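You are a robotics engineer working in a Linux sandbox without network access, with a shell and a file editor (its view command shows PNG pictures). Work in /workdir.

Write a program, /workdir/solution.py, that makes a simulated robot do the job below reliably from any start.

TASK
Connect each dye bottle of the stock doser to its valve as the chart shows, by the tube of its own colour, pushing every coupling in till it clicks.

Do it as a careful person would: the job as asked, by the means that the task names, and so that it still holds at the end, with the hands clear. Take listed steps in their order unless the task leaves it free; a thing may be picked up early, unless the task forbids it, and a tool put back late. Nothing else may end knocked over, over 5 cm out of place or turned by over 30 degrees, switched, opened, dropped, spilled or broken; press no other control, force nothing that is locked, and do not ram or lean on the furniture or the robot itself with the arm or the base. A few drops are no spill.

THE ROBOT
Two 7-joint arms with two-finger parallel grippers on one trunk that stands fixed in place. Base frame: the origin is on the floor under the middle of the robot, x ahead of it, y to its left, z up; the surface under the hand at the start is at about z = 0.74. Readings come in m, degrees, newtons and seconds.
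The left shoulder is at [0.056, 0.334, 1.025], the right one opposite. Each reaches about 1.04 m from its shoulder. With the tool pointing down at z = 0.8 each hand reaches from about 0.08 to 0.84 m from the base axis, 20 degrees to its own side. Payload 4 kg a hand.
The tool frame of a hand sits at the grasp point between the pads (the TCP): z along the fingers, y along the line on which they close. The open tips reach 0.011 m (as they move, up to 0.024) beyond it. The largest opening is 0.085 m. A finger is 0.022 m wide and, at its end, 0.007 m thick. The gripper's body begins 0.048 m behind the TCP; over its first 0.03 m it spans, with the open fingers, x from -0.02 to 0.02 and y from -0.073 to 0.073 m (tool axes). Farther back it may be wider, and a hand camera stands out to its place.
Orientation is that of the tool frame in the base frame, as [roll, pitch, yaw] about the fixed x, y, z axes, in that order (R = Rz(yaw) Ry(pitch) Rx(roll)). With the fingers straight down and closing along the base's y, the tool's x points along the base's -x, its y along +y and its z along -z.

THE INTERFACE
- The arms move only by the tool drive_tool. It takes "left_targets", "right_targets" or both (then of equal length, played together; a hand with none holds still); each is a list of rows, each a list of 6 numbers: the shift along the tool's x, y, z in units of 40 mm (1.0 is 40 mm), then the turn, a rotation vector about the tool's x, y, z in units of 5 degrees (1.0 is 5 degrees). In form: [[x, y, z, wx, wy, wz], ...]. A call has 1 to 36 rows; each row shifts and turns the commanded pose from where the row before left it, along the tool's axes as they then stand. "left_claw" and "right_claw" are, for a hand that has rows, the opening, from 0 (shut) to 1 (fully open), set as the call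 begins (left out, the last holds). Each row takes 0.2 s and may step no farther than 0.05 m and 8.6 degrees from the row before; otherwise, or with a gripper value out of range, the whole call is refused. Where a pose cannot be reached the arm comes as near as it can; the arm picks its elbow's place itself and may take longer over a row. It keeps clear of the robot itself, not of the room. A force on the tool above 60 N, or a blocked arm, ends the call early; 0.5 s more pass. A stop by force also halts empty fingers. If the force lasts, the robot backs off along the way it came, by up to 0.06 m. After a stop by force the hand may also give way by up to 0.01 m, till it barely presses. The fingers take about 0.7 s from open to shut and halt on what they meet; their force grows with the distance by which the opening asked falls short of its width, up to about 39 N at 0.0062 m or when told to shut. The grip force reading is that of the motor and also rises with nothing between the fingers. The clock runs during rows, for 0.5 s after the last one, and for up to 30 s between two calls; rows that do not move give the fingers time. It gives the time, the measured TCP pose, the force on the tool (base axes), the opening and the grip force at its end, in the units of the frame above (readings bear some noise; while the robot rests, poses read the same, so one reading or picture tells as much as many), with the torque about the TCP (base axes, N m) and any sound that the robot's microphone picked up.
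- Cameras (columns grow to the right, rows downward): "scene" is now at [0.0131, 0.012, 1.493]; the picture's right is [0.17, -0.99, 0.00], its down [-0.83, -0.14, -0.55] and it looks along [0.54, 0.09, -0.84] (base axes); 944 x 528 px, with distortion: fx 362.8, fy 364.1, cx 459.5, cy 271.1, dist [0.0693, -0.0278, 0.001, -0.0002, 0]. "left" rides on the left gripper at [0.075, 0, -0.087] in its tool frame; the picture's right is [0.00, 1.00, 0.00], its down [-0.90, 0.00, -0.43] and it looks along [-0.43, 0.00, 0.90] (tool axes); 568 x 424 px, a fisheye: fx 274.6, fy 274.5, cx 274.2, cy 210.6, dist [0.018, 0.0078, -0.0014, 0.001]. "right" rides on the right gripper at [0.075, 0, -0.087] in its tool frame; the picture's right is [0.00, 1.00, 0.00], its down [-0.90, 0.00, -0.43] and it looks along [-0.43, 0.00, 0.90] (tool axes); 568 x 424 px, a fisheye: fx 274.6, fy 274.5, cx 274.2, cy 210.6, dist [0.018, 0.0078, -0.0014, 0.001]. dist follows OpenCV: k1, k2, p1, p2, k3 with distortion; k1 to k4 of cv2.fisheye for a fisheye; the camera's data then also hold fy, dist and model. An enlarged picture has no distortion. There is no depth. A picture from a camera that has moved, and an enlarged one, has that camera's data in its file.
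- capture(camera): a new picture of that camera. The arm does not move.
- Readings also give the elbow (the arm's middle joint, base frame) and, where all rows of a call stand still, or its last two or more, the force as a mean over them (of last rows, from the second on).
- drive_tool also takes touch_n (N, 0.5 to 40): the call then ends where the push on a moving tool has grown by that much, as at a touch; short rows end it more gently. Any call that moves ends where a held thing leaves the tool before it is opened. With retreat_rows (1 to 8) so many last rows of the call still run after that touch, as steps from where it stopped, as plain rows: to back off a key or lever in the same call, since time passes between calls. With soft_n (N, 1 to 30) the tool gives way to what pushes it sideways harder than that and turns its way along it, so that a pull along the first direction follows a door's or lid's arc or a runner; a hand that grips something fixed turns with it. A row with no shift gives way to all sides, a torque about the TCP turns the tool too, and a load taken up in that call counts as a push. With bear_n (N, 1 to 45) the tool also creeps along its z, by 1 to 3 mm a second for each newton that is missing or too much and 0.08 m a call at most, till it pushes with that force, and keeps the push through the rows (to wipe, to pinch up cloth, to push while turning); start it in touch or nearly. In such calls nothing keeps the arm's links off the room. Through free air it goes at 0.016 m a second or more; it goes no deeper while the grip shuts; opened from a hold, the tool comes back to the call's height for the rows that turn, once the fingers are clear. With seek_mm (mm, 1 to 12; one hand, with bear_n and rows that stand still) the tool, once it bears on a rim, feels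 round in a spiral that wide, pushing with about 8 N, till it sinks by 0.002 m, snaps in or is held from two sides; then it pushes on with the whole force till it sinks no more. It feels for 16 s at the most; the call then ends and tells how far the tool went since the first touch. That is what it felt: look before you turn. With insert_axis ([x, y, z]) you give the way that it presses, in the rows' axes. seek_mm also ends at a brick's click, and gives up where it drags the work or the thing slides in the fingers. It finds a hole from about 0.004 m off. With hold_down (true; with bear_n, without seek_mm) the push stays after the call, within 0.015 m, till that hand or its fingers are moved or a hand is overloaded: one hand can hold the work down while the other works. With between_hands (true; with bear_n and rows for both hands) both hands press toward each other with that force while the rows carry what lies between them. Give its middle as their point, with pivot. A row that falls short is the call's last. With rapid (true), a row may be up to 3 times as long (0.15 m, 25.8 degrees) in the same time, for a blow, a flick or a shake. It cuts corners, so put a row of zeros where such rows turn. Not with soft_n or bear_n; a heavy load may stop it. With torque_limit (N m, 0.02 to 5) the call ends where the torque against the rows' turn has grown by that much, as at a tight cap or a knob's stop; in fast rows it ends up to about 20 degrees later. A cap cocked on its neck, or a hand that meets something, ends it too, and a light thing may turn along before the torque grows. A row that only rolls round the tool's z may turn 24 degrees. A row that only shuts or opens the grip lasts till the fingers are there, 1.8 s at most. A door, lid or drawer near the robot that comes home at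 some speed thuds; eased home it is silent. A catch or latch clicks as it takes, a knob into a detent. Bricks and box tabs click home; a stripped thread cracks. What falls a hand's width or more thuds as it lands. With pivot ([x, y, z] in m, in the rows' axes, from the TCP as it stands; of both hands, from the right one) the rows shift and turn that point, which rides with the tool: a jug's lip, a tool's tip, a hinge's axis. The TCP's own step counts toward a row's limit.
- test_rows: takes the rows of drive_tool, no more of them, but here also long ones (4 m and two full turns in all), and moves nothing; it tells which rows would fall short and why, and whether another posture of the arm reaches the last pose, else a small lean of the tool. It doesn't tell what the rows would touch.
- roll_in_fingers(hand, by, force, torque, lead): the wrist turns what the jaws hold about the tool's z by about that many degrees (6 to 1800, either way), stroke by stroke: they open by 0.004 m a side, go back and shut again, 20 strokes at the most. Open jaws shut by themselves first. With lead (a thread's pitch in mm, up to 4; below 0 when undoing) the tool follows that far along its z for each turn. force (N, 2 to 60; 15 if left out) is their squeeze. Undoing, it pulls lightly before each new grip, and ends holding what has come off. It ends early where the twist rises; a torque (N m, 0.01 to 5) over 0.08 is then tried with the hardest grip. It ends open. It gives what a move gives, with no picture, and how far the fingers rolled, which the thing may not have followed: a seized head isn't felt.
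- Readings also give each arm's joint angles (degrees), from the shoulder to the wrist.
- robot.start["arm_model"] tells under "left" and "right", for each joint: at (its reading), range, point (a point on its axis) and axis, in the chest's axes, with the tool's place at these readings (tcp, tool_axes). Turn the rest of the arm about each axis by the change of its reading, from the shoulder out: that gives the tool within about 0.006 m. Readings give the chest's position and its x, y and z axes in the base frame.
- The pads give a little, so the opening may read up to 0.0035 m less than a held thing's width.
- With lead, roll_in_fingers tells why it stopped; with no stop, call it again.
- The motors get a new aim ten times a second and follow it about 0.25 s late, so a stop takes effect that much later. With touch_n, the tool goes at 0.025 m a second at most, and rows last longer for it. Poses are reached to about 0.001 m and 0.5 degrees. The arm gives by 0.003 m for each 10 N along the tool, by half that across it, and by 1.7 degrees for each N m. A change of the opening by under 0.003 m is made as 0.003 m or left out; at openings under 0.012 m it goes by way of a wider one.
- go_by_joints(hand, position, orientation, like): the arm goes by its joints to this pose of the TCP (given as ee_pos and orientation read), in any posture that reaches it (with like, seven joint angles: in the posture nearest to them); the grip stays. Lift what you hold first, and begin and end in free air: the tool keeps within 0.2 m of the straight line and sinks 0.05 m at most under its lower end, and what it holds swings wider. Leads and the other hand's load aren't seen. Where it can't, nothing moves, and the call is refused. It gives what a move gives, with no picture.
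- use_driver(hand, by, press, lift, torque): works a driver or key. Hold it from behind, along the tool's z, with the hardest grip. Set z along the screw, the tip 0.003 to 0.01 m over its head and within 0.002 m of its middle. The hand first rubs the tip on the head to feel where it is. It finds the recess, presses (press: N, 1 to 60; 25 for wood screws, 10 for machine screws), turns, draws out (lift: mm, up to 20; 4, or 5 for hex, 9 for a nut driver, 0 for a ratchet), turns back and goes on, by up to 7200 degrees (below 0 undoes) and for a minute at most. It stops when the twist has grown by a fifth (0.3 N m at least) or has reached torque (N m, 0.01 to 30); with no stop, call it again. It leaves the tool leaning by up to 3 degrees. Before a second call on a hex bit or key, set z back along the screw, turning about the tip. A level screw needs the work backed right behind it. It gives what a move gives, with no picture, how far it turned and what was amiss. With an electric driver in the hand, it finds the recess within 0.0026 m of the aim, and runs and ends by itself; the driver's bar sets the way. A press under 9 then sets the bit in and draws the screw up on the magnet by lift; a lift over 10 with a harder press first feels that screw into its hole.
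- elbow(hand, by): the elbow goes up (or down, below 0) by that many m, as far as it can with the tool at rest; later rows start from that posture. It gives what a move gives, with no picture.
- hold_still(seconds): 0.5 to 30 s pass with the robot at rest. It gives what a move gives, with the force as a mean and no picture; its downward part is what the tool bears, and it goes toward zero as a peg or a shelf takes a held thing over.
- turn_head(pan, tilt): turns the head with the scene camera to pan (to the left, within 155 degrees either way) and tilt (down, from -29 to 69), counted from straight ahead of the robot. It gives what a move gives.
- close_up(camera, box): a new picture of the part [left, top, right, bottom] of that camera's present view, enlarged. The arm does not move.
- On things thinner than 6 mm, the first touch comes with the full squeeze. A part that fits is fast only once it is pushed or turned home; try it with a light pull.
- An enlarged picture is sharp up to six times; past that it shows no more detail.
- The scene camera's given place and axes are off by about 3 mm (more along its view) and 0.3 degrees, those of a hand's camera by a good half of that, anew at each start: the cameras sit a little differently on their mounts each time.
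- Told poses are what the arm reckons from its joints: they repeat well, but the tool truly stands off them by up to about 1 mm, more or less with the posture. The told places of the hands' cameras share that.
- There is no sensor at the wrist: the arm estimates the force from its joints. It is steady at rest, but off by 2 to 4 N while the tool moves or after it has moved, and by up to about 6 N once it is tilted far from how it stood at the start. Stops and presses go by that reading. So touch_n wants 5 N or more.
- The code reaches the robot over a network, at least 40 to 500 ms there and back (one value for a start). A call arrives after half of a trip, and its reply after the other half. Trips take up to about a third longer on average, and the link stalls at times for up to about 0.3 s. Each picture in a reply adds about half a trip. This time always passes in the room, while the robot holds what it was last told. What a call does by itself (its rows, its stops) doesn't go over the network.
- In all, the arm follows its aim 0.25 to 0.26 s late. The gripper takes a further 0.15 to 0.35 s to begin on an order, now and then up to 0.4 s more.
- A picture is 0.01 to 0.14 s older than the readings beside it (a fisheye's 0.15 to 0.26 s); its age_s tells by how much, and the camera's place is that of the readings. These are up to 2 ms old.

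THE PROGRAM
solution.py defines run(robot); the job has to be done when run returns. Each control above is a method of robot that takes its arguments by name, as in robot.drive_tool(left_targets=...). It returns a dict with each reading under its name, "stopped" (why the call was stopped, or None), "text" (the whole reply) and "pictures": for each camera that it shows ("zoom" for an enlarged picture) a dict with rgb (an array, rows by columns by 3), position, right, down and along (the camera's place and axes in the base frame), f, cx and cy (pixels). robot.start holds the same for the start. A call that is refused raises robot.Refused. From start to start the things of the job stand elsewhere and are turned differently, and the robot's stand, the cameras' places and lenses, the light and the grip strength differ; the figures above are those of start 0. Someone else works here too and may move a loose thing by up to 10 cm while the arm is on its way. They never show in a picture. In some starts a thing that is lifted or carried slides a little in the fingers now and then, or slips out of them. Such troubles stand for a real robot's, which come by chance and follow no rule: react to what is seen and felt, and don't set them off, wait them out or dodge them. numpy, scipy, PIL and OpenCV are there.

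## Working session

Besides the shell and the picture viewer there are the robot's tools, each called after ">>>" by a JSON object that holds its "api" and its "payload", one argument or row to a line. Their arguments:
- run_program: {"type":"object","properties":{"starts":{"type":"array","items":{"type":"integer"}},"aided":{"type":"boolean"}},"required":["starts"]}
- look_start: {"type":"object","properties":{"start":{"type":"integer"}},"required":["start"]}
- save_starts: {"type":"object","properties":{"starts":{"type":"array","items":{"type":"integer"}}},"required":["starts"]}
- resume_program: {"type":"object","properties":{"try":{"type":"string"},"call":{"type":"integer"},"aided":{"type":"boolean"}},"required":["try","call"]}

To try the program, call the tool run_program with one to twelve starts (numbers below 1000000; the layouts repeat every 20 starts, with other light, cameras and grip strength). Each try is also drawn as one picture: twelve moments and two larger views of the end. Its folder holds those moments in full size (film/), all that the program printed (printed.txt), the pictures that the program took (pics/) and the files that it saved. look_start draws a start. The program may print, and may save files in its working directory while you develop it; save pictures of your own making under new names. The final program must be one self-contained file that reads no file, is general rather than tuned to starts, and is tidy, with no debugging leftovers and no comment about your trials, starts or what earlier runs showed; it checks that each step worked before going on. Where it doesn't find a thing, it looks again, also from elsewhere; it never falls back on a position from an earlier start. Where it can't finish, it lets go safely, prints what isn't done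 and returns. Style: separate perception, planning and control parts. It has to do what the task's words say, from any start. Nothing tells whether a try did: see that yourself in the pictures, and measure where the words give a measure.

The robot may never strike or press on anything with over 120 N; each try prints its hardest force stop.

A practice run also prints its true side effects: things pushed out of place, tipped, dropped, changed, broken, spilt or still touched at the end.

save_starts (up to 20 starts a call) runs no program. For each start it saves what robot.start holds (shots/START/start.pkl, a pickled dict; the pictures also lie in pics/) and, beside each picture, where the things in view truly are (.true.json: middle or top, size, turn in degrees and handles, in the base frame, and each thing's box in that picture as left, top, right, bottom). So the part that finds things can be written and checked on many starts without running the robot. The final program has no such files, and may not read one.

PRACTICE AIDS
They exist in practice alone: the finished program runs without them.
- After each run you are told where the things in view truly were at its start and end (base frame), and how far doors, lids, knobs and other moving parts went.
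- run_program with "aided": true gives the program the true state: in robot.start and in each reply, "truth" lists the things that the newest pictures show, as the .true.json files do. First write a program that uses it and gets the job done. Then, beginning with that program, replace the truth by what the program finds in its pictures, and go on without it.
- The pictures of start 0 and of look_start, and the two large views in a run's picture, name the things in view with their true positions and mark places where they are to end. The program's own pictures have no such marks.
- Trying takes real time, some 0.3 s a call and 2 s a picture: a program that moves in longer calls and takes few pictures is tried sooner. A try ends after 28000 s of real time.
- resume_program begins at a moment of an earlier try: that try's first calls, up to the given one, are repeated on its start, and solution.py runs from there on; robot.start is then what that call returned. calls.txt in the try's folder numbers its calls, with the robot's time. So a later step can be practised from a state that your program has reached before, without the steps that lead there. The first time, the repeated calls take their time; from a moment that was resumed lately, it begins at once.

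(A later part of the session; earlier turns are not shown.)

View /workdir/view/t.png

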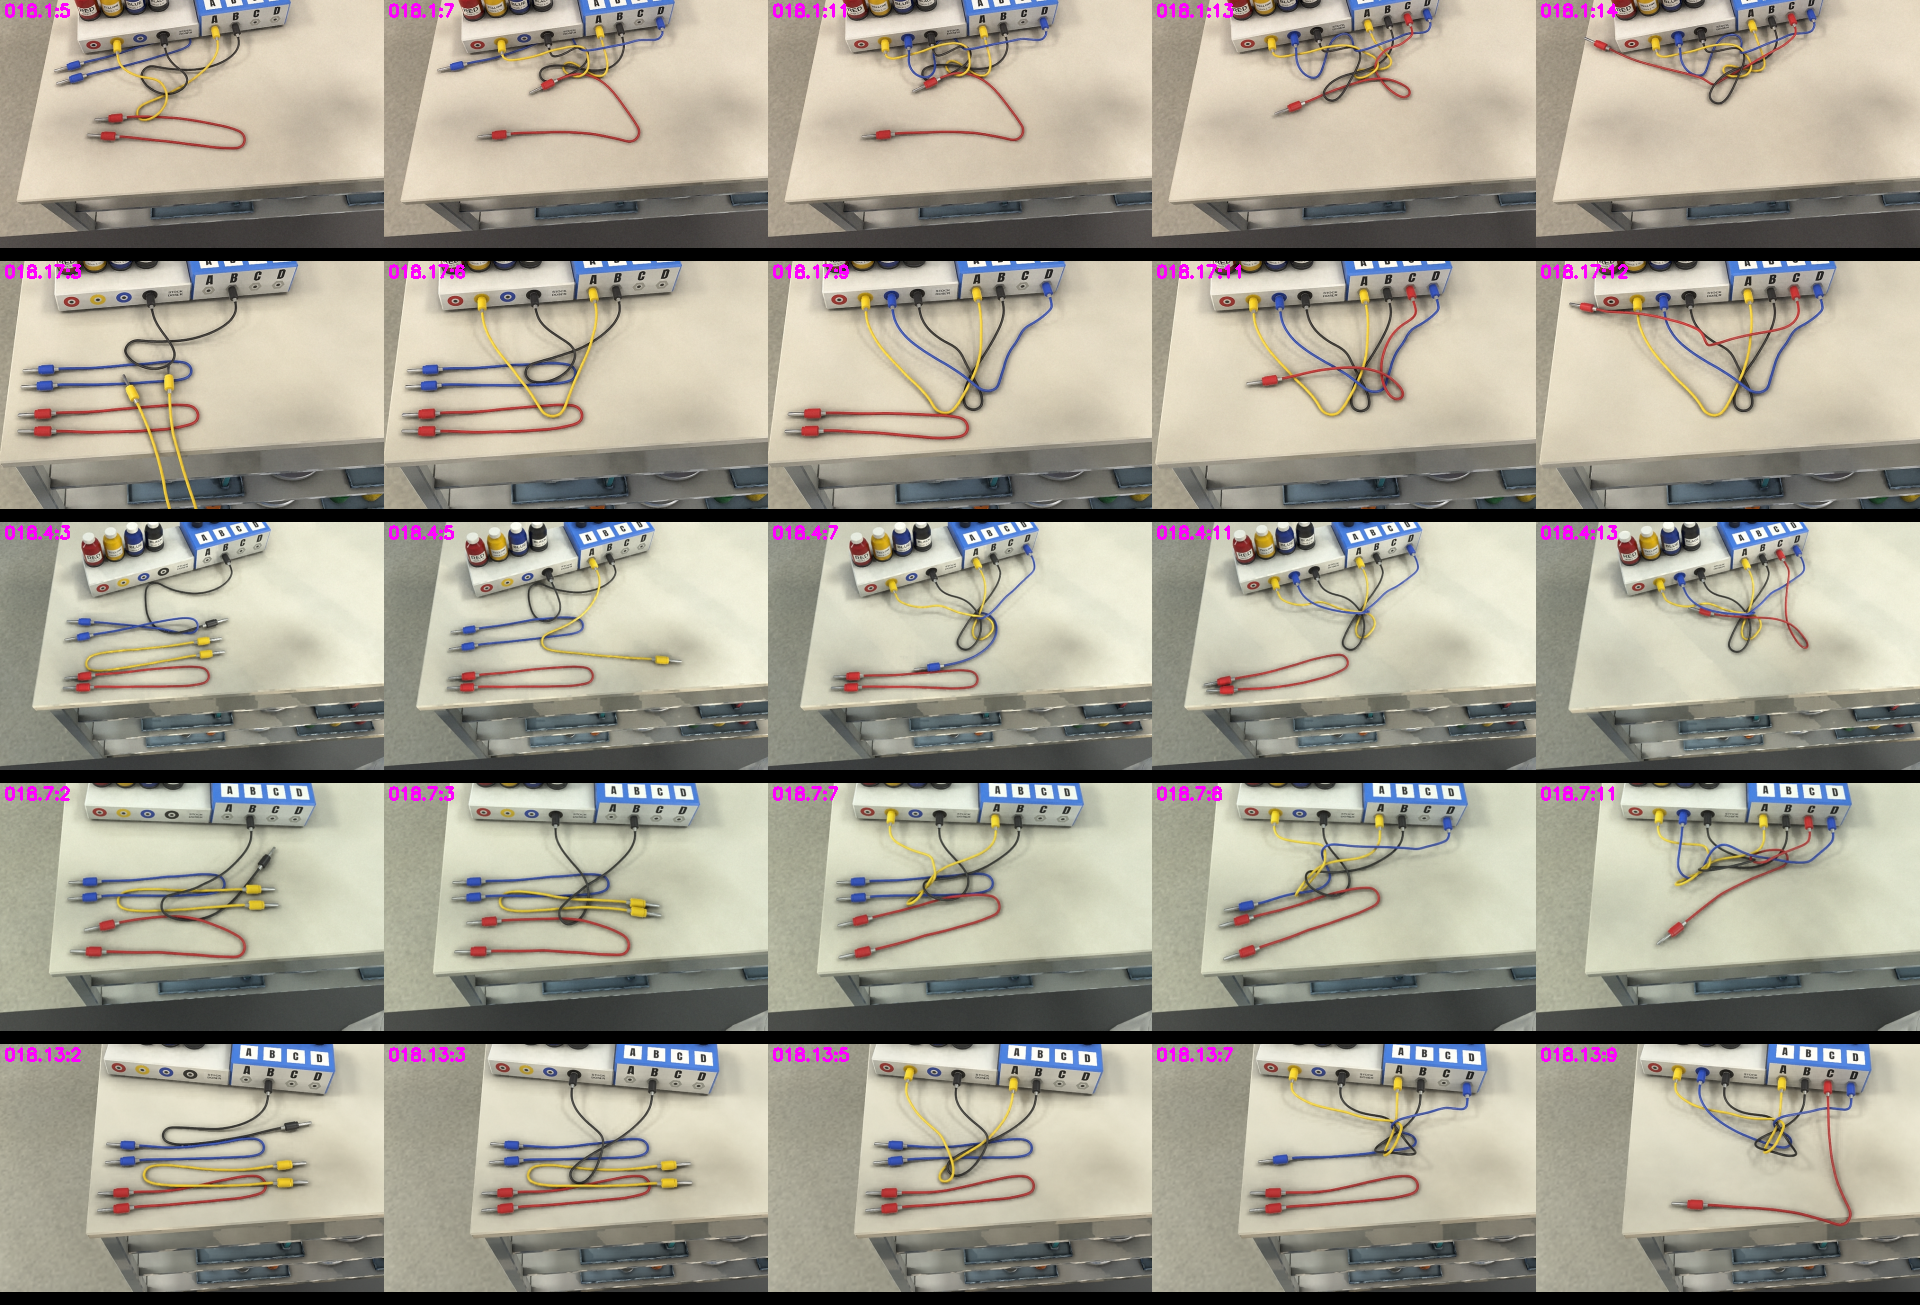

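```bash
cd /workdir; wc -l src/*.py; cat src/a_head.py; cat src/e_plan.py
```

```text
  157 src/a_head.py
  299 src/b_see.py
  342 src/c_see.py
   39 src/d_see.py
  306 src/e_plan.py
  153 src/f_ctl.py
  324 src/g_job.py
 1620 total
"""Connect each dye bottle of the stock doser to its valve, as the chart shows.

Perception finds the doser, the chart, the couplings and the tubes in the pictures.
Planning picks grasps, places and paths.  Control moves the arms and checks each step.
Lengths are in metres, angles in degrees.
"""
from collections import Counter
from dataclasses import dataclass, replace
from functools import cached_property, partial

import cv2
import numpy as np
from scipy import ndimage
from scipy.optimize import least_squares
from scipy.spatial.transform import Rotation

UP = np.array([0.0, 0.0, 1.0])
TABLE_Z = 0.74
SIDES = {"left": 1, "right": -1}
COLOURS = ("red", "yellow", "blue", "black")

# The doser, in its own frame: to the left along its face, out from its face, up from the table.
BOTTLE_SLOTS = (0.210, 0.158, 0.106, 0.054)
VALVE_SLOTS = (-0.0655, -0.1135, -0.1615, -0.2095)
SLOTS = BOTTLE_SLOTS + VALVE_SLOTS
SOCKET_HEIGHT = 0.033
DOSER_BOXES = (
    ((-0.030, -0.120, 0.0), (0.240, 0.0, 0.068)),
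    ((0.025, -0.115, 0.0), (0.240, -0.050, 0.146)),
    ((-0.240, -0.120, 0.0), (-0.028, 0.0, 0.092)),
    ((-0.230, -0.105, 0.0), (-0.045, -0.050, 0.116)),
    ((-0.300, -0.400, 0.0), (0.300, -0.130, 0.290)),
)

# A coupling, measured along its axis from the middle of its body toward the pin.
BODY_RADIUS = 0.0085
FERRULE_RADIUS = 0.004
PIN_RADIUS = 0.003
FERRULE_END = -0.0215
BODY_REAR = -0.0135
BODY_FRONT = 0.0165
PIN_TIP = 0.0445
TUBE_RADIUS = 0.0025
TUBE_LENGTH = 0.53

# The gripper, in its tool frame, at narrow openings.
FULL_OPENING = 0.085
USUAL_OPENING = 0.030
FINGER_TIP = 0.024
PAD_HALF_WIDTH = 0.011
PAD_THICKNESS = 0.0075
BACKING_THICKNESS = 0.014
BACKING_SETBACK = 0.006


class Trouble(Exception):
    """A step did not work out."""


def unit(heading):
    """The level unit vector of a heading."""
    angle = np.radians(heading)
    return np.stack([np.cos(angle), np.sin(angle), np.zeros_like(angle)], -1)


def direction(heading, dip):
    """The unit vector of a heading that dips below the level."""
    angle = np.radians(dip)[..., None]
    return np.cos(angle) * unit(heading) - np.sin(angle) * UP


def wrap(angle):
    return (angle + 180.0) % 360.0 - 180.0


def heading_of(vector):
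    return float(np.degrees(np.arctan2(vector[1], vector[0])))


def level_distance(one, other):
    return np.linalg.norm(np.asarray(one)[..., :2] - np.asarray(other)[..., :2], axis=-1)


def grid(*axes):
    """All combinations of the given values, one in each row."""
    return np.stack(np.meshgrid(*axes, indexing="ij"), -1).reshape(-1, len(axes))


def span(low, high, step):
    return np.linspace(low, high, int(round((high - low) / step)) + 1)


def ramp(value, low, high):
    return np.clip((value - low) / (high - low), 0, 1).astype(np.float32)


def climb(score, start, steps, rounds=4):
    """Maximise a vectorised score on ever finer grids round the best point so far."""
    best, steps = np.array(start, float), np.array(steps, float)
    offsets = grid(*[np.arange(-2.0, 3.0) if step else [0.0] for step in steps])
    for _ in range(rounds):
        trials = best + offsets * steps
        values = score(trials)
        best, steps = trials[np.argmax(values)], steps / 2
    return best, float(values.max())


@dataclass(frozen=True)
class Pose:
    """A hand: its TCP, the heading of a held pin, and the fingers' lean toward and beside it."""
    position: np.ndarray
    heading: float
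    lean: float = 0.0
    roll: float = 0.0

    @property
    def angles(self):
        return np.array([self.heading, self.lean, self.roll])

    @cached_property
    def axes(self):
        turn = Rotation.from_euler("yxz", (-self.lean, self.roll, self.heading), degrees=True)
        return turn.as_matrix() * (-1, 1, -1)

    def world(self, local):
        return self.position + np.asarray(local) @ self.axes.T

    def local(self, world):
        return (np.asarray(world) - self.position) @ self.axes

    def moved(self, by):
        return replace(self, position=self.position + by)

    def raised_to(self, height):
        return self.moved((height - self.position[2]) * UP)

    def backed_off(self, distance):
        return self.moved(-distance * self.axes[:, 2])


@dataclass(frozen=True)
class Hold:
    """How a coupling sits in a hand: its middle in the tool frame, and the lean that levels it."""
    offset: np.ndarray
    lean: float

    def pose_for(self, centre, heading):
        """The hand's pose that puts the coupling level at this place."""
        pose = Pose(np.asarray(centre), heading, self.lean)
        return pose.moved(-pose.axes @ self.offset)

    def corrected(self, ahead, dip):
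        """The hold of a coupling that lies farther ahead, and whose pin dips more."""
        shift = Pose(np.zeros(3), 0.0, self.lean).local((ahead, 0.0, 0.0))
        return Hold(self.offset + shift, self.lean + dip)


# ----------------------------------------------------------------------------------------------
# Planning
# ----------------------------------------------------------------------------------------------

HOVER_Z = TABLE_Z + 0.125
CARRY_Z = TABLE_Z + 0.095
DRAG_Z = TABLE_Z + 0.045
APPROACH = 0.04
VIEW_GAP = 0.028
AIM_GAP = 0.010
ENTERED_GAP = -0.008
SEATED_GAP = BODY_FRONT - PIN_TIP
SIDING = VALVE_SLOTS[-1] - 0.2
PARKED_JOINTS = [-62.0, 30.0, -70.0, 98.0, 28.0, 76.0, 125.0]
USUAL_HOLD = Hold(np.array([0.0, 0.0, FINGER_TIP - 0.0055]), 12.0)

FINGERS = np.concatenate([grid([-x, 0.0, x], span(-y, y, 0.012), [z]) for x, y, z in (
    (0.011, 0.021, 0.024), (0.011, 0.027, 0.017), (0.011, 0.030, 0.0), (0.016, 0.042, -0.024),
    (0.020, 0.050, -0.044), (0.020, 0.062, -0.060), (0.020, 0.070, -0.076))])
WRIST = np.concatenate([0.045 * unit(np.arange(0.0, 360.0, 30.0)) + z * UP
                        for z in (-0.076, -0.11, -0.15, -0.2, -0.25)])
CAMERA = np.r_[grid([0.055, 0.10], [-0.02, 0.0, 0.02], [-0.068, -0.115]),
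               grid([0.08], [-0.048, 0.0, 0.048], [-0.15, -0.19])]
GRIPPER = np.concatenate([FINGERS, WRIST, CAMERA])


def parking(hand):
    """Where a hand waits, out of the head camera's view of the work."""
    return Pose(np.array([0.40, 0.48 * SIDES[hand], 1.02]), 45.0 * SIDES[hand])


def lookout(hand, doser):
    """Where a hand's camera looks over its own side of the table."""
    return Pose(doser.world((0.04 + 0.14 * SIDES[hand], 0.16, 0.23)), doser.heading)


class Reach:
    """Where an arm gets to with its elbow still bent; a stretched arm may get stuck."""
    MARGIN = 0.016

    def __init__(self, start, hand):
        model = start["arm_model"][hand]
        joints = np.array(model["point"])
        shoulder, elbow, wrist = joints[[1, 3, 5]]
        self.shoulder = start["chest position"] + shoulder @ np.array(start["chest axes"])
        self.length = np.linalg.norm(elbow - shoulder) + np.linalg.norm(wrist - elbow)
        self.hand_length = np.linalg.norm(model["tcp"] - wrist)

    def allows(self, poses):
        return all(np.linalg.norm(pose.backed_off(self.hand_length).position - self.shoulder)
                   < self.length - self.MARGIN for pose in poses)


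def sweep(poses, step, turn):
    """Evenly spaced poses that lead from the first pose through all the others."""
    path = []
    for start, end in zip(poses, poses[1:]):
        shift, swing = end.position - start.position, end.angles - start.angles
        count = int(max(np.linalg.norm(shift) / step, np.linalg.norm(swing) / turn)) + 1
        path += [Pose(start.position + shift * share, *(start.angles + swing * share))
                 for share in np.arange(1, count + 1) / count]
    return path


def clear_of(doser, plugged, poses, margin=0.005):
    """Whether the gripper keeps off the doser and the plugged couplings along these poses."""
    local = doser.local(np.concatenate([pose.world(GRIPPER)
                                        for pose in poses[:1] + sweep(poses, 0.01, 6.0)]))
    return not any(((local > np.subtract(low, margin)) & (local < np.add(high, margin))).all(1).any()
                   for low, high in (*DOSER_BOXES, *map(plug_box, plugged)))


def view_poses(doser, piece, heading):
    """Three poses from which a hand's camera sees a piece from different sides, or None."""
    for height in HOVER_Z + span(0.0, 0.06, 0.02):
        poses = [Pose(piece.at(ahead, aside), heading).raised_to(height)
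                 for ahead, aside in ((0.0, 0.06), (0.07, 0.0), (0.0, -0.06))]
        if clear_of(doser, (), poses):
            return poses
    return None


@dataclass(frozen=True)
class Handle:
    """A round piece that the fingers can shut on, with the leans to try and what it costs."""
    piece: Piece
    radius: float
    leans: tuple
    cost: float


@dataclass(frozen=True)
class Grasp:
    """Where and how wide the fingers go down on a handle."""
    handle: Handle
    pose: Pose
    opening: float
    cost: float

    def path(self, height):
        ready = self.pose.backed_off(APPROACH)
        return [ready.raised_to(max(height, ready.position[2])), ready, self.pose]


def hold_at(pose, piece):
    """How a piece sits in a hand that has shut on it at this pose."""
    return Hold(pose.local(piece.centre) * (1, 0, 1), pose.lean + piece.dip)


def pluggable(hold, slack=0.0):
    """Whether a coupling held so can be pushed home before the hand meets the doser."""
    return (-0.003 - slack < -hold.offset[0] < 0.007 + slack and 5 < hold.lean < 35
            and hold.offset[2] < FINGER_TIP - 0.0024 + slack)


def tube_handles(pieces):
    return [Handle(piece, TUBE_RADIUS, (0.0,), 0.6) for piece in pieces]


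def coupling_handles(coupling, close):
    """The body, the pin, and the tube just behind the coupling."""
    return ([Handle(coupling.part(along), BODY_RADIUS, (12.0, 7.0, 0.0), 40 * abs(along))
             for along in (0.0, -0.003, -0.006, 0.002, 0.008, -0.011)]
            + [Handle(coupling.part(along), PIN_RADIUS, (0.0,), 0.0) for along in (0.031, 0.036)]
            + tube_handles(close.pieces_like(coupling.part(-0.045), 0.01)))


def finger_room(pose, side, radius, beads):
    """How far beside a handle one finger best goes down, and what that costs; None if nowhere."""
    rooms = np.array([0.005, 0.0035, 0.0025, 0.0015])
    reach = np.array([(PAD_HALF_WIDTH, PAD_THICKNESS, FINGER_TIP),
                      (PAD_HALF_WIDTH, BACKING_THICKNESS, FINGER_TIP - BACKING_SETBACK)])
    corners = reach + (radius + rooms)[:, None, None] * (0, 1, 0)
    drops = -pose.axes[2] * (np.sign(-pose.axes[2, 0]), side, 1)
    lowest = pose.position[2] - (corners @ drops).max(1) - TABLE_Z
    if lowest.max() < 0.0004:
        return None
    local = pose.local(beads) * (1, side, 1)
    local = np.r_[local[local[:, 1] > 0], np.ones((3, 3))]
    beyond = np.c_[np.abs(local[:, 0]), local[:, 1:]] - corners[:, :, None]
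    apart = np.linalg.norm(np.maximum(beyond, 0), axis=-1) + np.minimum(beyond.max(-1), 0)
    clearance = np.partition(apart.min(1), 2)[:, 2] - TUBE_RADIUS
    costs = (0.4 * ramp(clearance, 0.003, 0.0) + 4 * ramp(clearance, 0.0, -0.005)
             + 0.5 * ramp(rooms, 0.005, 0.001) ** 2 + np.where(lowest < 0.0004, np.inf, 0))
    return rooms[np.argmin(costs)], costs.min()


def grasps_on(handle, heading, beads, coupling):
    """The ways to take a handle; those that serve to plug its coupling in cost less."""
    piece, grasps = handle.piece, []
    heading += wrap(piece.heading - heading)
    for lean, roll, depth in grid(handle.leans, (0, -12, 12, -22, 22),
                                  (0.0068, 0.0055, 0.004, 0.003, 0.002, 0.001)):
        pose = Pose(piece.centre, heading, lean - piece.dip, roll).backed_off(FINGER_TIP - depth)
        fingers = [finger_room(pose, side, handle.radius, beads) for side in (1, -1)]
        if None in fingers:
            continue
        (left, left_cost), (right, right_cost) = fingers
        plugs = handle.radius == BODY_RADIUS and pluggable(hold_at(pose, coupling))
        cost = (handle.cost + left_cost + right_cost + abs(roll) / 30 + 1.5 * (not plugs)
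                + 0.7 * ramp(depth, 0.0056, 0.001) ** 2 + 0.01 * abs(lean - handle.leans[0]))
        grasps.append(Grasp(handle, pose.moved((left - right) / 2 * pose.axes[:, 1]),
                            max(2 * handle.radius + left + right, 0.012), cost))
    return grasps


def ranked_grasps(close, handles, heading, failed, coupling=None):
    """All grasps on the handles, best first; those near the `failed` places fall behind."""
    grasps = []
    for handle in handles:
        centre, own = handle.piece.centre, None if handle.radius == TUBE_RADIUS else coupling
        again = sum(level_distance(centre, place) < 0.012 for place in failed)
        grasps += grasps_on(replace(handle, cost=handle.cost + 2 * again), heading,
                            close.beads(handle.piece, own), coupling)
    return sorted(grasps, key=lambda grasp: grasp.cost)


def socket_pose(doser, slot, hold, gap):
    """The hand's pose that holds the pin's tip this far before a socket."""
    return hold.pose_for(doser.socket(slot, PIN_TIP + gap), doser.heading)


def gap_at(doser, pose, hold):
    """How far before the doser's face a hand holds the pin's tip; below 0 inside a socket."""
    return doser.local(pose.world(hold.offset))[1] - PIN_TIP


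def carry_path(doser, plugged, start, end):
    """A path over the table between two low poses that keeps off the doser, or None."""
    far = level_distance(start.position, end.position) > 0.07
    height = max(CARRY_Z if far else DRAG_Z, start.position[2])
    lifted, above = start.raised_to(height), end.raised_to(height)
    for out in (0.0, 0.04, 0.08):
        via = [lifted.moved(out * doser.axes[1]), above.moved(out * doser.axes[1])] if out else []
        if clear_of(doser, plugged, [lifted, *via, above, end]):
            return [lifted, *via, above, end]
    return None


def hand_choices(piece, toward):
    """Hands, each with the wrist's heading for a piece, likeliest first."""
    choices = [(abs(heading) + 150 * (hand != ("left" if toward[1] > 0 else "right")), hand, heading)
               for hand, side in SIDES.items()
               for heading in wrap(piece.heading) + np.array([-360.0, 0.0, 360.0])
               if -120 < side * heading < 275]
    return [(hand, heading) for _, hand, heading in sorted(choices)]


@dataclass(frozen=True)
class Step:
    """A coupling to plug into a slot, or, with no slot, a piece of tube to draw into the open."""
    piece: Piece
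    slot: float
    key: tuple


def open_piece(scene, doser, table, end, along):
    """The piece of an end's tube, about so far from it, that the fingers can get at; or None."""
    trace = scene.traces[end]
    if len(trace) < 9:
        return None
    points, ways = trace[2:-2], trace[:-4] - trace[4:]
    lengths = 0.005 * np.arange(2, len(trace) - 2)
    others = [other for other in scene.traces if other.colour != end.colour]
    near = np.concatenate([np.ones((1, 3))] + [scene.traces[other] for other in others]
                          + [other.at(span(-0.02, 0.04, 0.005)) for other in scene.traces])
    room = level_distance(points[:, None], near).min(1)
    costs = (np.abs(lengths - along) + 0.15 * ramp(room, 0.022, 0.008)
             + ramp(doser.local(points)[:, 1], 0.08, 0.04)
             + ramp(depth_inside(table, points), -0.01, -0.05))
    best = np.argmin(costs)
    return Piece(end.colour, points[best], heading_of(ways[best]))


def next_steps(scene, doser, table, links, setbacks):
    """What can be done next, best first; a step falls behind by its setbacks so far.

    Short links come first, so that later tubes pass round them.  Each tube goes to its valve
    first, by the end next to the doser: that draws it away from the other tubes.
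    """
    steps = []
    for turn, colour in enumerate(sorted(links, key=lambda key: links[key][0] - links[key][1])):
        free = [slot for slot in links[colour][::-1] if slot not in scene.plugged]
        loose = sorted((end for end in scene.loose if end.colour == colour),
                       key=lambda end: doser.local(end.centre)[1])
        for index, end in enumerate(loose):
            key = colour, len(free), index
            steps.append((4 * turn + index, Step(end, free[0], (*key, "plug"))))
            steps.append((4 * turn + index + 2.6,
                          Step(open_piece(scene, doser, table, end, 0.04), None, (*key, "draw"))))
        if len(scene.ends(colour)) == 1:
            piece = open_piece(scene, doser, table, scene.ends(colour)[0], TUBE_LENGTH - 0.05)
            steps.append((4 * turn + 2, Step(piece, None, (colour, "find"))))
    steps = [(cost + setbacks[step.key], step) for cost, step in steps if step.piece]
    return [step for _, step in sorted(steps, key=lambda item: item[0])]


def known_table(scene, doser):
    """An outline round the doser's foot and the couplings, drawn out along the table's length."""
    points = np.concatenate([coupling.at(np.array([0.0, 0.015])) for coupling in scene.loose]
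                            + [doser.corners(box) for box in DOSER_BOXES[:4]])
    beyond = np.c_[points[:, 0], np.full(len(points), doser.y + SIDING)]
    return cv2.convexHull(np.float32(np.r_[points[:, :2], beyond]))


def depth_inside(outline, points):
    return np.array([cv2.pointPolygonTest(outline, (float(x), float(y)), True)
                     for x, y, _ in points])


def toward_open_table(doser, point):
    """A point a hand's width from this one, toward the middle of the table."""
    return point + 0.1 * unit(heading_of(doser.world((0.0, 0.19, 0.0)) - point))


def resting_places(piece, scene, doser, table, near, headings):
    """Places where a piece can be laid down with room for the fingers, best first."""
    view = scene.view
    taken = view.tubes(scene.loose) | ~view.valid
    for point in scene.traces.get(piece, np.zeros((0, 3)))[:24]:
        taken &= level_distance(view.points, point) > 0.005
    for other in scene.loose:
        if other is not piece:
            taken |= other.covers(view.points, 0.0) | (
                level_distance(view.points, other.at(0.033)) < 0.007)
    room = np.float32(ndimage.distance_transform_edt(~taken) * view.step)
    spots = doser.world(grid(span(-0.4, 0.34, 0.006), span(0.07, 0.45, 0.006), [BODY_RADIUS]))
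    inside = depth_inside(table, spots)
    spots, inside = spots[inside > 0], inside[inside > 0]
    partner, places = scene.partner(piece), []
    for heading in headings:
        def room_at(*alongs):
            return np.min([view.read(room, spots + along * unit(heading)) for along in alongs], 0)

        costs = (level_distance(spots, near) + 0.03 * ramp(inside, 0.03, 0.0)
                 + 0.5 * np.maximum((near - spots) @ unit(heading), 0)
                 + 0.1 * ramp(doser.local(spots)[:, 1], 0.11, 0.07)
                 + 0.06 * ramp(room_at(-0.008, 0.008), 0.036, 0.022)
                 + 0.3 * ramp(room_at(-0.008, 0.008), 0.024, 0.008)
                 + 0.03 * ramp(room_at(-0.03, 0.025, 0.04), 0.015, 0.003))
        if partner:
            costs += 10 * np.maximum(level_distance(spots, partner.centre) - 0.85 * TUBE_LENGTH, 0)
        places += [(cost, Piece(piece.colour, spot, heading)) for cost, spot in zip(costs, spots)]
    return [place for _, place in sorted(places, key=lambda item: item[0])]
```

```bash
cd /workdir; cat src/f_ctl.py; cat src/g_job.py
```

```text
# ----------------------------------------------------------------------------------------------
# Control
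# ----------------------------------------------------------------------------------------------

class Arms:
    """Moves the hands along poses, and keeps the latest readings."""

    def __init__(self, robot):
        self.robot, self.reading = robot, robot.start
        self.headings = dict.fromkeys(SIDES, 0.0)
        self.reach = {hand: Reach(robot.start, hand) for hand in SIDES}
        self.clicks = 0

    def note(self, reading):
        self.reading = reading
        self.clicks += any(sound in reading["text"] for sound in ("snap", "click"))
        return reading

    def axes(self, hand):
        return Rotation.from_euler("xyz", self.reading[f"{hand}_orientation"],
                                   degrees=True).as_matrix()

    def pose(self, hand):
        axes, last = self.axes(hand), self.headings[hand]
        heading = last + wrap(heading_of(axes[:, 1]) - 90 - last)
        lean, roll = np.degrees(np.arcsin([axes[:, 2] @ unit(heading), axes[2, 1]]))
        return Pose(np.array(self.reading[f"{hand}_ee_pos"], float), heading, lean, roll)

    def width(self, hand):
        return self.reading[f"{hand}_width"]

    def holds(self, hand):
        return self.reading[f"{hand}_grip_force"] > 8 and self.width(hand) > 0.002

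    def force(self, hand):
        return np.array(self.reading[f"{hand}_contact_force"], float)

    def _rows(self, hand, path, most_turn=8.0):
        position, axes, rows = self.pose(hand).position, self.axes(hand), []
        for pose in path:
            turn = Rotation.from_matrix(axes.T @ pose.axes).as_rotvec(degrees=True)
            parts = int(np.linalg.norm(turn) / most_turn) + 1
            rows.append(np.r_[(pose.position - position) @ axes / 0.04, turn / parts / 5].tolist())
            rows += [[0.0, 0.0, 0.0, *rows[-1][3:]]] * (parts - 1)
            position, axes = pose.position, pose.axes
        return rows

    def drive(self, hand, rows, opening=None, **options):
        if opening is not None:
            options[f"{hand}_claw"] = float(opening / FULL_OPENING)
        return self.note(self.robot.drive_tool(**{f"{hand}_targets": rows}, **options))

    def rest(self):
        self.note(self.robot.hold_still(seconds=0.5))

    def reaches(self, hand, poses):
        if not self.reach[hand].allows(poses):
            return False
        rows = self._rows(hand, sweep([self.pose(hand), *poses], 0.25, 45.0), 180.0)
        return "every row is in reach" in self.robot.test_rows(**{f"{hand}_targets": rows})["text"]

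    def go(self, hand, *poses, step=0.035, turn=6.5, opening=None, **options):
        """Move through the poses until something stops the hand; gives the last reply."""
        path = sweep([self.pose(hand), *poses], step, turn)
        for first in range(0, len(path), 24):
            part = path[first:first + 24]
            reply = self.drive(hand, self._rows(hand, part)[:36], opening, **options)
            self.headings[hand] = (self.headings[hand] + part[-1].heading) / 2
            self.headings[hand] = self.pose(hand).heading
            if reply["stopped"] or np.linalg.norm(self.pose(hand).position
                                                  - part[-1].position) > 0.012:
                break
        return reply

    def move(self, hand, *poses, **options):
        """Move through the poses in free air, and check that the hand arrived."""
        for path in (poses, poses[-1:]):
            stopped = self.go(hand, *path, **options)["stopped"]
            if stopped:
                raise Trouble(f"the {hand} arm was stopped: {stopped}")
            now = self.pose(hand)
            if (np.linalg.norm(now.position - poses[-1].position) < 0.002
                    and abs(now.heading - poses[-1].heading) < 1.0):
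                return
        if np.linalg.norm(now.position - poses[-1].position) > 0.008:
            raise Trouble(f"the {hand} hand did not reach its goal")

    def grip(self, hand, opening):
        self.drive(hand, [[0.0] * 6] * 2, opening)

    def nudge(self, hand, shift, lean=0.0, pivot=(0.0, 0.0, 0.0)):
        """Shift the commanded pose by one short row, and lean it about a point of the tool."""
        return self.drive(hand, [np.r_[shift @ self.axes(hand) / 0.04, 0, -lean / 5, 0].tolist()],
                          pivot=[float(value) for value in pivot])

    def feel_for_hole(self, hand, way):
        self.drive(hand, [[0.0] * 6], bear_n=10, seek_mm=6,
                   insert_axis=(way @ self.axes(hand)).tolist())

    def settle(self, hand):
        """Bring a hand that is high in free air to its waiting place, with the elbow out."""
        goal = parking(hand)
        orientation = Rotation.from_matrix(goal.axes).as_euler("xyz", degrees=True)
        self.note(self.robot.go_by_joints(hand=hand, position=goal.position.tolist(),
                                          orientation=orientation.tolist(), like=PARKED_JOINTS))
        self.headings[hand] = goal.heading

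    def park(self, hand):
        pose, goal = self.pose(hand), parking(hand)
        raised = pose.raised_to(max(pose.position[2], HOVER_Z))
        back = unit(heading_of(goal.position - raised.position))
        self.go(hand, raised, raised.moved(0.04 * back + 0.06 * UP), goal)
        if (np.abs(np.subtract(self.reading[f"{hand}_joint angles"], PARKED_JOINTS)).max() > 60
                or level_distance(self.pose(hand).position, goal.position) > 0.02):
            self.settle(hand)


class Eyes:
    """Takes pictures, and corrects the cameras' told places."""

    def __init__(self, robot, arms):
        self.robot, self.arms = robot, arms
        self.offsets = {camera: np.zeros(3) for camera in ("scene", *SIDES)}
        self.overview = None

    def _picture(self, camera, data):
        axes = np.eye(3) if camera == "scene" else self.arms.axes(camera)
        return Picture(data, axes @ self.offsets[camera])

    def look(self, camera):
        self.arms.rest()
        return self._picture(camera, self.robot.capture(camera=camera)["pictures"][camera])

    def zoom(self, camera, box):
        return self._picture(camera, self.robot.close_up(camera=camera, box=box)["pictures"]["zoom"])

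    def turn_head(self, pan, tilt):
        self.arms.note(self.robot.turn_head(pan=pan, tilt=tilt))
        self.overview = self.look("scene")

    def zoom_scene(self, points):
        return self.zoom("scene", self.overview.box(points))

    def zoom_fingers(self, hand, box=(194, 200, 354, 360)):
        """A picture along the fingers, by which the hand's camera is also centred anew."""
        self.arms.rest()
        picture, pose = self.zoom(hand, list(box)), self.arms.pose(hand)
        aside = camera_aside(picture, pose)
        self.offsets[hand][1] += aside
        picture.position += aside * pose.axes[:, 1]
        return picture


class Job:
    """Plugs in one coupling after another, and looks the table over before each."""
    ROUNDS = 26
    SNAG_FORCE = 14
    PUSH_FORCE = 27

    def __init__(self, robot):
        self.arms = Arms(robot)
        self.eyes = Eyes(robot, self.arms)
        self.troubles = Trouble, robot.Refused
        self.doser = self.table = self.scene = self.held = None
        self.links, self.plugged, self.clicked = {}, {}, set()
        self.setbacks, self.failed_grasps = Counter(), []

    def run(self):
        for hand in SIDES:
            self.arms.settle(hand)
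        self.find_doser()
        self.measure_doser()
        self.survey()
        for _ in range(self.ROUNDS):
            if not self.missing() or not self.work():
                return
            self.survey()

    def missing(self):
        """What is still to be plugged in."""
        if not self.links:
            return ["all tubes"]
        return [f"the {colour} tube at its {end}" for colour, slots in self.links.items()
                for end, slot in zip(("bottle", "valve"), slots) if slot not in self.clicked]

    # Looking

    def find_doser(self):
        """Find the doser with the head camera, and read which sockets belong together."""
        for pan, tilt in ((-4, 54), (-25, 48), (20, 48), (0, 38), (-50, 50), (45, 50)):
            self.eyes.turn_head(pan, tilt)
            for guess in guess_dosers(self.eyes.overview)[:3]:
                picture = self.eyes.zoom_scene(guess.world(
                    [(left, *rest) for left in (-0.27, 0.27) for rest in ((0, 0), (-0.26, 0.26))]))
                doser, count = fit_doser([picture], guess, SLOTS, 0.012)
                if count < 4:
                    continue
                slots, chart = read_sockets(picture, doser), read_chart(picture, doser)
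                links = {colour: (slots.get(colour), slots.get(chart.get(colour)))
                         for colour in COLOURS}
                if {slot for pair in links.values() for slot in pair} == set(SLOTS):
                    self.doser, self.links = doser, links
                    return
        raise Trouble("the doser and its chart were not found")

    def measure_doser(self):
        """Look at the sockets from close by, and line the head camera up with the hands."""
        pictures = []
        for hand, slots in (("left", BOTTLE_SLOTS), ("right", VALVE_SLOTS)):
            middle, heading = np.mean(slots), self.doser.heading
            self.arms.move(hand, Pose(self.doser.world((middle, 0.13, 0.16)), heading),
                           opening=USUAL_OPENING)
            pictures.append(self.eyes.zoom_fingers(hand, (164, 170, 384, 330)))
            self.arms.park(hand)
        doser, count = fit_doser(pictures, self.doser, SLOTS, 0.016)
        if count >= 2:
            self.eyes.offsets["scene"] += (doser.x - self.doser.x, doser.y - self.doser.y, 0)
            self.doser = doser

    def check_sockets(self, picture):
        """Follow a doser that has shifted, and forget couplings whose sockets are open again."""
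        free = [slot for slot in SLOTS if slot not in self.plugged]
        doser, count = fit_doser([picture], self.doser, free, 0.018)
        if count >= 2 and level_distance(doser.socket(free[0]), self.doser.socket(free[0])) > 0.004:
            self.doser = doser
        self.plugged = {slot: colour for slot, colour in self.plugged.items()
                        if find_hole(picture, self.doser, slot, 0.003) is None}
        self.clicked &= set(self.plugged)

    def table_view(self, picture):
        hands = [self.arms.pose(hand).world(FINGERS) for hand in SIDES]
        return table_view(picture, self.doser, self.plugged, hands)

    def survey(self):
        """Look the table over with the head camera, and with the hands' where an end is missing."""
        picture = self.eyes.zoom_scene(self.doser.world(
            [(0.33, 0, 0.06), (-0.42, 0, 0.06), (0.33, 0.38, 0), (-0.42, 0.34, 0)]))
        self.check_sockets(picture)
        views = [self.table_view(picture)]
        self.scene = read_scene(views, self.doser, self.plugged)
        for hand in SIDES:
            if len(self.scene.traces) == len(SLOTS):
                break
            self.arms.go(hand, lookout(hand, self.doser), opening=USUAL_OPENING)
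            views.append(self.table_view(self.eyes.look(hand)))
            self.arms.park(hand)
            self.scene = read_scene(views, self.doser, self.plugged)
        if self.table is None:
            self.table = known_table(self.scene, self.doser)

    def look_closely(self, hand, piece, heading):
        """The surroundings of a piece, seen from three sides with a hand's camera."""
        views, poses = [], view_poses(self.doser, piece, heading)
        if poses[0].position[1] * SIDES[hand] < poses[-1].position[1] * SIDES[hand]:
            poses.reverse()
        self.arms.go(hand, poses[0].moved(0.04 * UP), opening=USUAL_OPENING)
        for pose in poses:
            self.arms.move(hand, pose)
            picture = self.eyes.look(hand)
            blockers = [self.arms.pose(hand).world(FINGERS), *doser_blockers(self.doser, ())]
            views.append(TableView(picture, piece.centre, 0.115, 0.0006, blockers))
        return CloseView(views, piece.centre)

    # Deciding

    def work(self):
        """Do the best step that a hand can get at; False if there is none."""
        for step in next_steps(self.scene, self.doser, self.table, self.links, self.setbacks):
            choice = self.choose_hand(step)
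            if choice is None:
                continue
            try:
                self.do(step, *choice)
                self.setbacks[step.key] += 0.4 if step.slot else 2.0
            except self.troubles:
                self.setbacks[step.key] += 1.5 if step.slot else 3.0
                self.let_go(choice[0])
            self.arms.park(choice[0])
            return True
        return False

    def choose_hand(self, step):
        """A hand and heading to take a piece with, and whether that hand gets to the slot too."""
        doser, piece = self.doser, step.piece
        goal = doser.socket(step.slot) if step.slot else piece.centre
        for direct in (True, False) if step.slot else (False,):
            for hand, heading in hand_choices(piece, (piece.centre + goal) / 2):
                path = view_poses(doser, piece, heading)
                if path is None:
                    continue
                path.append(USUAL_HOLD.pose_for(piece.centre, heading + 5 * np.sign(heading)))
                if direct:
                    path += [socket_pose(doser, step.slot, USUAL_HOLD, VIEW_GAP).raised_to(CARRY_Z),
                             socket_pose(doser, step.slot, USUAL_HOLD, SEATED_GAP - 0.02)]
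                if self.arms.reaches(hand, path):
                    return hand, heading, direct
        return None

    def choose_grasp(self, hand, step, grasps):
        """The best grasp that keeps off the doser; a crowded one only after setbacks."""
        height, refusals = self.arms.pose(hand).position[2], 0
        for grasp in grasps:
            if refusals > 5 or grasp.cost > 3.3 + self.setbacks[step.key]:
                break
            path = grasp.path(height)
            if clear_of(self.doser, self.plugged, path) and self.arms.reach[hand].allows(path):
                if self.arms.reaches(hand, path):
                    return grasp
                refusals += 1
        raise Trouble(f"there is no room for the fingers at the {step.piece.colour} tube's end")

    def do(self, step, hand, heading, direct):
        """Pick a piece up, and plug it in or lay it where that will go better."""
        doser, seen = self.doser, step.piece
        close = self.look_closely(hand, seen, heading)
        if not step.slot:
            grasp = self.choose_grasp(hand, step, ranked_grasps(
                close, tube_handles(close.pieces_like(seen, 0.03)), heading, self.failed_grasps))
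            self.pick(hand, grasp, grasp.handle.piece, seen)
            self.lay_down(hand, toward_open_table(doser, seen.centre), [grasp.pose.heading])
            return
        coupling = close.coupling_like(seen)
        if coupling is None:
            raise Trouble(f"the {seen.colour} coupling is not where it was seen")
        grasp = self.choose_grasp(hand, step, ranked_grasps(
            close, coupling_handles(coupling, close), heading, self.failed_grasps, coupling))
        hold = self.pick(hand, grasp, coupling, seen)
        if not direct:
            side = np.sign(heading - doser.heading)
            self.lay_down(hand, (coupling.centre + doser.socket(step.slot, 0.15)) / 2,
                          [doser.heading + side * turn for turn in (20, 45)])
        elif grasp.handle.radius == BODY_RADIUS and pluggable(hold, 0.001):
            self.plug_in(hand, coupling.colour, step.slot, hold)
        else:
            self.lay_down(hand, coupling.centre, [grasp.pose.heading])

    # Acting

    def pick(self, hand, grasp, piece, seen):
        """Shut the fingers on a grasp's handle; gives how the piece sits in them."""
        arms, handle = self.arms, grasp.handle
        above, ready, pose = grasp.path(arms.pose(hand).position[2])
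        self.failed_grasps.append(handle.piece.centre)
        arms.move(hand, above, ready, opening=grasp.opening)
        arms.move(hand, pose.backed_off(0.02))
        arms.go(hand, pose, step=0.003, touch_n=7)
        if arms.pose(hand).local(handle.piece.centre)[2] > FINGER_TIP + 0.0005:
            raise Trouble(f"the fingers landed on something beside the {piece.colour} tube's end")
        arms.grip(hand, 0.0)
        if not -0.0035 < arms.width(hand) - 2 * handle.radius < 0.0012:
            raise Trouble(f"the fingers did not shut cleanly on the {piece.colour} tube's end")
        self.failed_grasps.pop()
        hold = hold_at(arms.pose(hand), piece)
        self.held = seen, hold, pose.heading
        return hold

    def carry(self, hand, goal):
        path = carry_path(self.doser, self.plugged, self.arms.pose(hand), goal)
        if path is None:
            raise Trouble("there is no clear way past the doser")
        width = self.arms.width(hand)
        self.arms.move(hand, *path, step=0.03, turn=5.0, touch_n=self.SNAG_FORCE)
        if self.arms.width(hand) < width - 0.003:
            raise Trouble("the held end slipped out of the fingers")

    def lay_down(self, hand, near, headings):
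        """Lay the held piece on a free part of the table near a point, and let go."""
        arms, refused = self.arms, []
        piece, hold, _ = self.held
        for place in resting_places(piece, self.scene, self.doser, self.table, near, headings):
            if any(level_distance(place.centre, other) < 0.03 for other in refused):
                continue
            pose = hold.pose_for(place.centre, place.heading)
            path = carry_path(self.doser, self.plugged, arms.pose(hand), pose)
            if path and arms.reaches(hand, path):
                self.carry(hand, pose.moved(0.012 * UP))
                arms.go(hand, pose, step=0.003, touch_n=7)
                self.release(hand)
                return
            refused.append(place.centre)
        raise Trouble(f"there is no place to lay the {piece.colour} tube's end")

    def release(self, hand):
        self.arms.grip(hand, self.arms.width(hand) + 0.01)
        self.held = None

    def let_go(self, hand):
        """After a mishap, put down what the hand holds: on a free place, or else right below."""
        arms = self.arms
        if self.held and arms.holds(hand):
            piece, hold, _ = self.held
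            pose = arms.pose(hand)
            try:
                self.lay_down(hand, (piece.centre + pose.position) / 2, [pose.heading])
                return
            except self.troubles:
                arms.go(hand, arms.pose(hand).raised_to(TABLE_Z + FINGER_TIP + 0.003),
                        step=0.003, touch_n=7)
        self.release(hand)

    def check_hold(self, hand, hold, colour):
        """A picture along the fingers, and the hold as it shows it."""
        picture = self.eyes.zoom_fingers(hand)
        ahead, dip, _ = read_hold(picture, self.arms.pose(hand), hold, colour)
        share = 1.0 if abs(ahead) > 0.003 or abs(dip) > 4 else 0.5
        return picture, hold.corrected(share * ahead, share * dip)

    def plug_in(self, hand, colour, slot, hold):
        """Carry the held coupling to its socket, push it home and let go."""
        arms = self.arms
        self.carry(hand, socket_pose(self.doser, slot, hold, VIEW_GAP))
        picture, hold = self.check_hold(hand, hold, colour)
        self.held = self.held[0], hold, self.held[2]
        if not pluggable(hold, 0.003):
            raise Trouble(f"the {colour} coupling slid in the fingers")
        doser, _ = fit_doser([picture], self.doser, [slot], 0.008)
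        arms.move(hand, socket_pose(doser, slot, hold, AIM_GAP), step=0.009)
        rest, clicks = arms.force(hand), arms.clicks
        if not self.enter(hand, doser, slot, hold):
            arms.go(hand, socket_pose(doser, slot, hold, VIEW_GAP), step=0.003)
            raise Trouble(f"the {colour} coupling missed its socket")
        self.plugged[slot], self.held = colour, None
        for _ in range(4):
            self.push_home(hand, doser, hold, rest)
            if arms.clicks > clicks:
                self.clicked.add(slot)
                break
            hold = self.regrip(hand, doser, slot, hold, colour)
        self.release(hand)

    def enter(self, hand, doser, slot, hold):
        """Put the pin into its socket, feeling for the hole if it meets the rim."""
        arms = self.arms
        arms.go(hand, socket_pose(doser, slot, hold, ENTERED_GAP), step=0.002, touch_n=10)
        if gap_at(doser, arms.pose(hand), hold) > ENTERED_GAP + 0.003:
            arms.feel_for_hole(hand, unit(doser.heading))
        return gap_at(doser, arms.pose(hand), hold) < ENTERED_GAP + 0.003

    def push_home(self, hand, doser, hold, rest):
        """Push along the pin till it clicks or sticks; `rest` is the force in free air.

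        The hand gives way to sideways forces, and leans against the wrist's give, so that the
        pin doesn't jam.
        """
        arms, ahead = self.arms, unit(doser.heading)
        clicks, force, push, lean = arms.clicks, np.zeros(3), 0.0, 0.0
        for _ in range(30):
            turn = 0.05 * push - lean
            reply = arms.nudge(hand, 0.002 * ahead + 0.0002 * (force - (force @ ahead) * ahead),
                               turn, hold.offset)
            force, lean = arms.force(hand) - rest, lean + turn
            push = max(-force @ ahead, 0.0)
            if (arms.clicks > clicks or reply["stopped"] or push > self.PUSH_FORCE
                    or gap_at(doser, arms.pose(hand), hold) < SEATED_GAP - 0.008):
                break
        arms.nudge(hand, -0.0004 * push * ahead, -lean, hold.offset)

    def regrip(self, hand, doser, slot, hold, colour):
        """Take a new, straight hold of a coupling that stands part way in its socket."""
        arms = self.arms
        _, hold = self.check_hold(hand, hold, colour)
        gap = max(gap_at(doser, arms.pose(hand), hold), SEATED_GAP)
        self.release(hand)
        hold = USUAL_HOLD.corrected(0.002, 0.0)
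        arms.go(hand, socket_pose(doser, slot, hold, gap), step=0.003, touch_n=10)
        arms.grip(hand, 0.0)
        return hold


def run(robot):
    job = Job(robot)
    try:
        job.run()
    except job.troubles as trouble:
        print(f"Stopped: {trouble}.")
    missing = job.missing()
    print(f"Not done: {', '.join(missing)}." if missing else "All four tubes are connected.")
```

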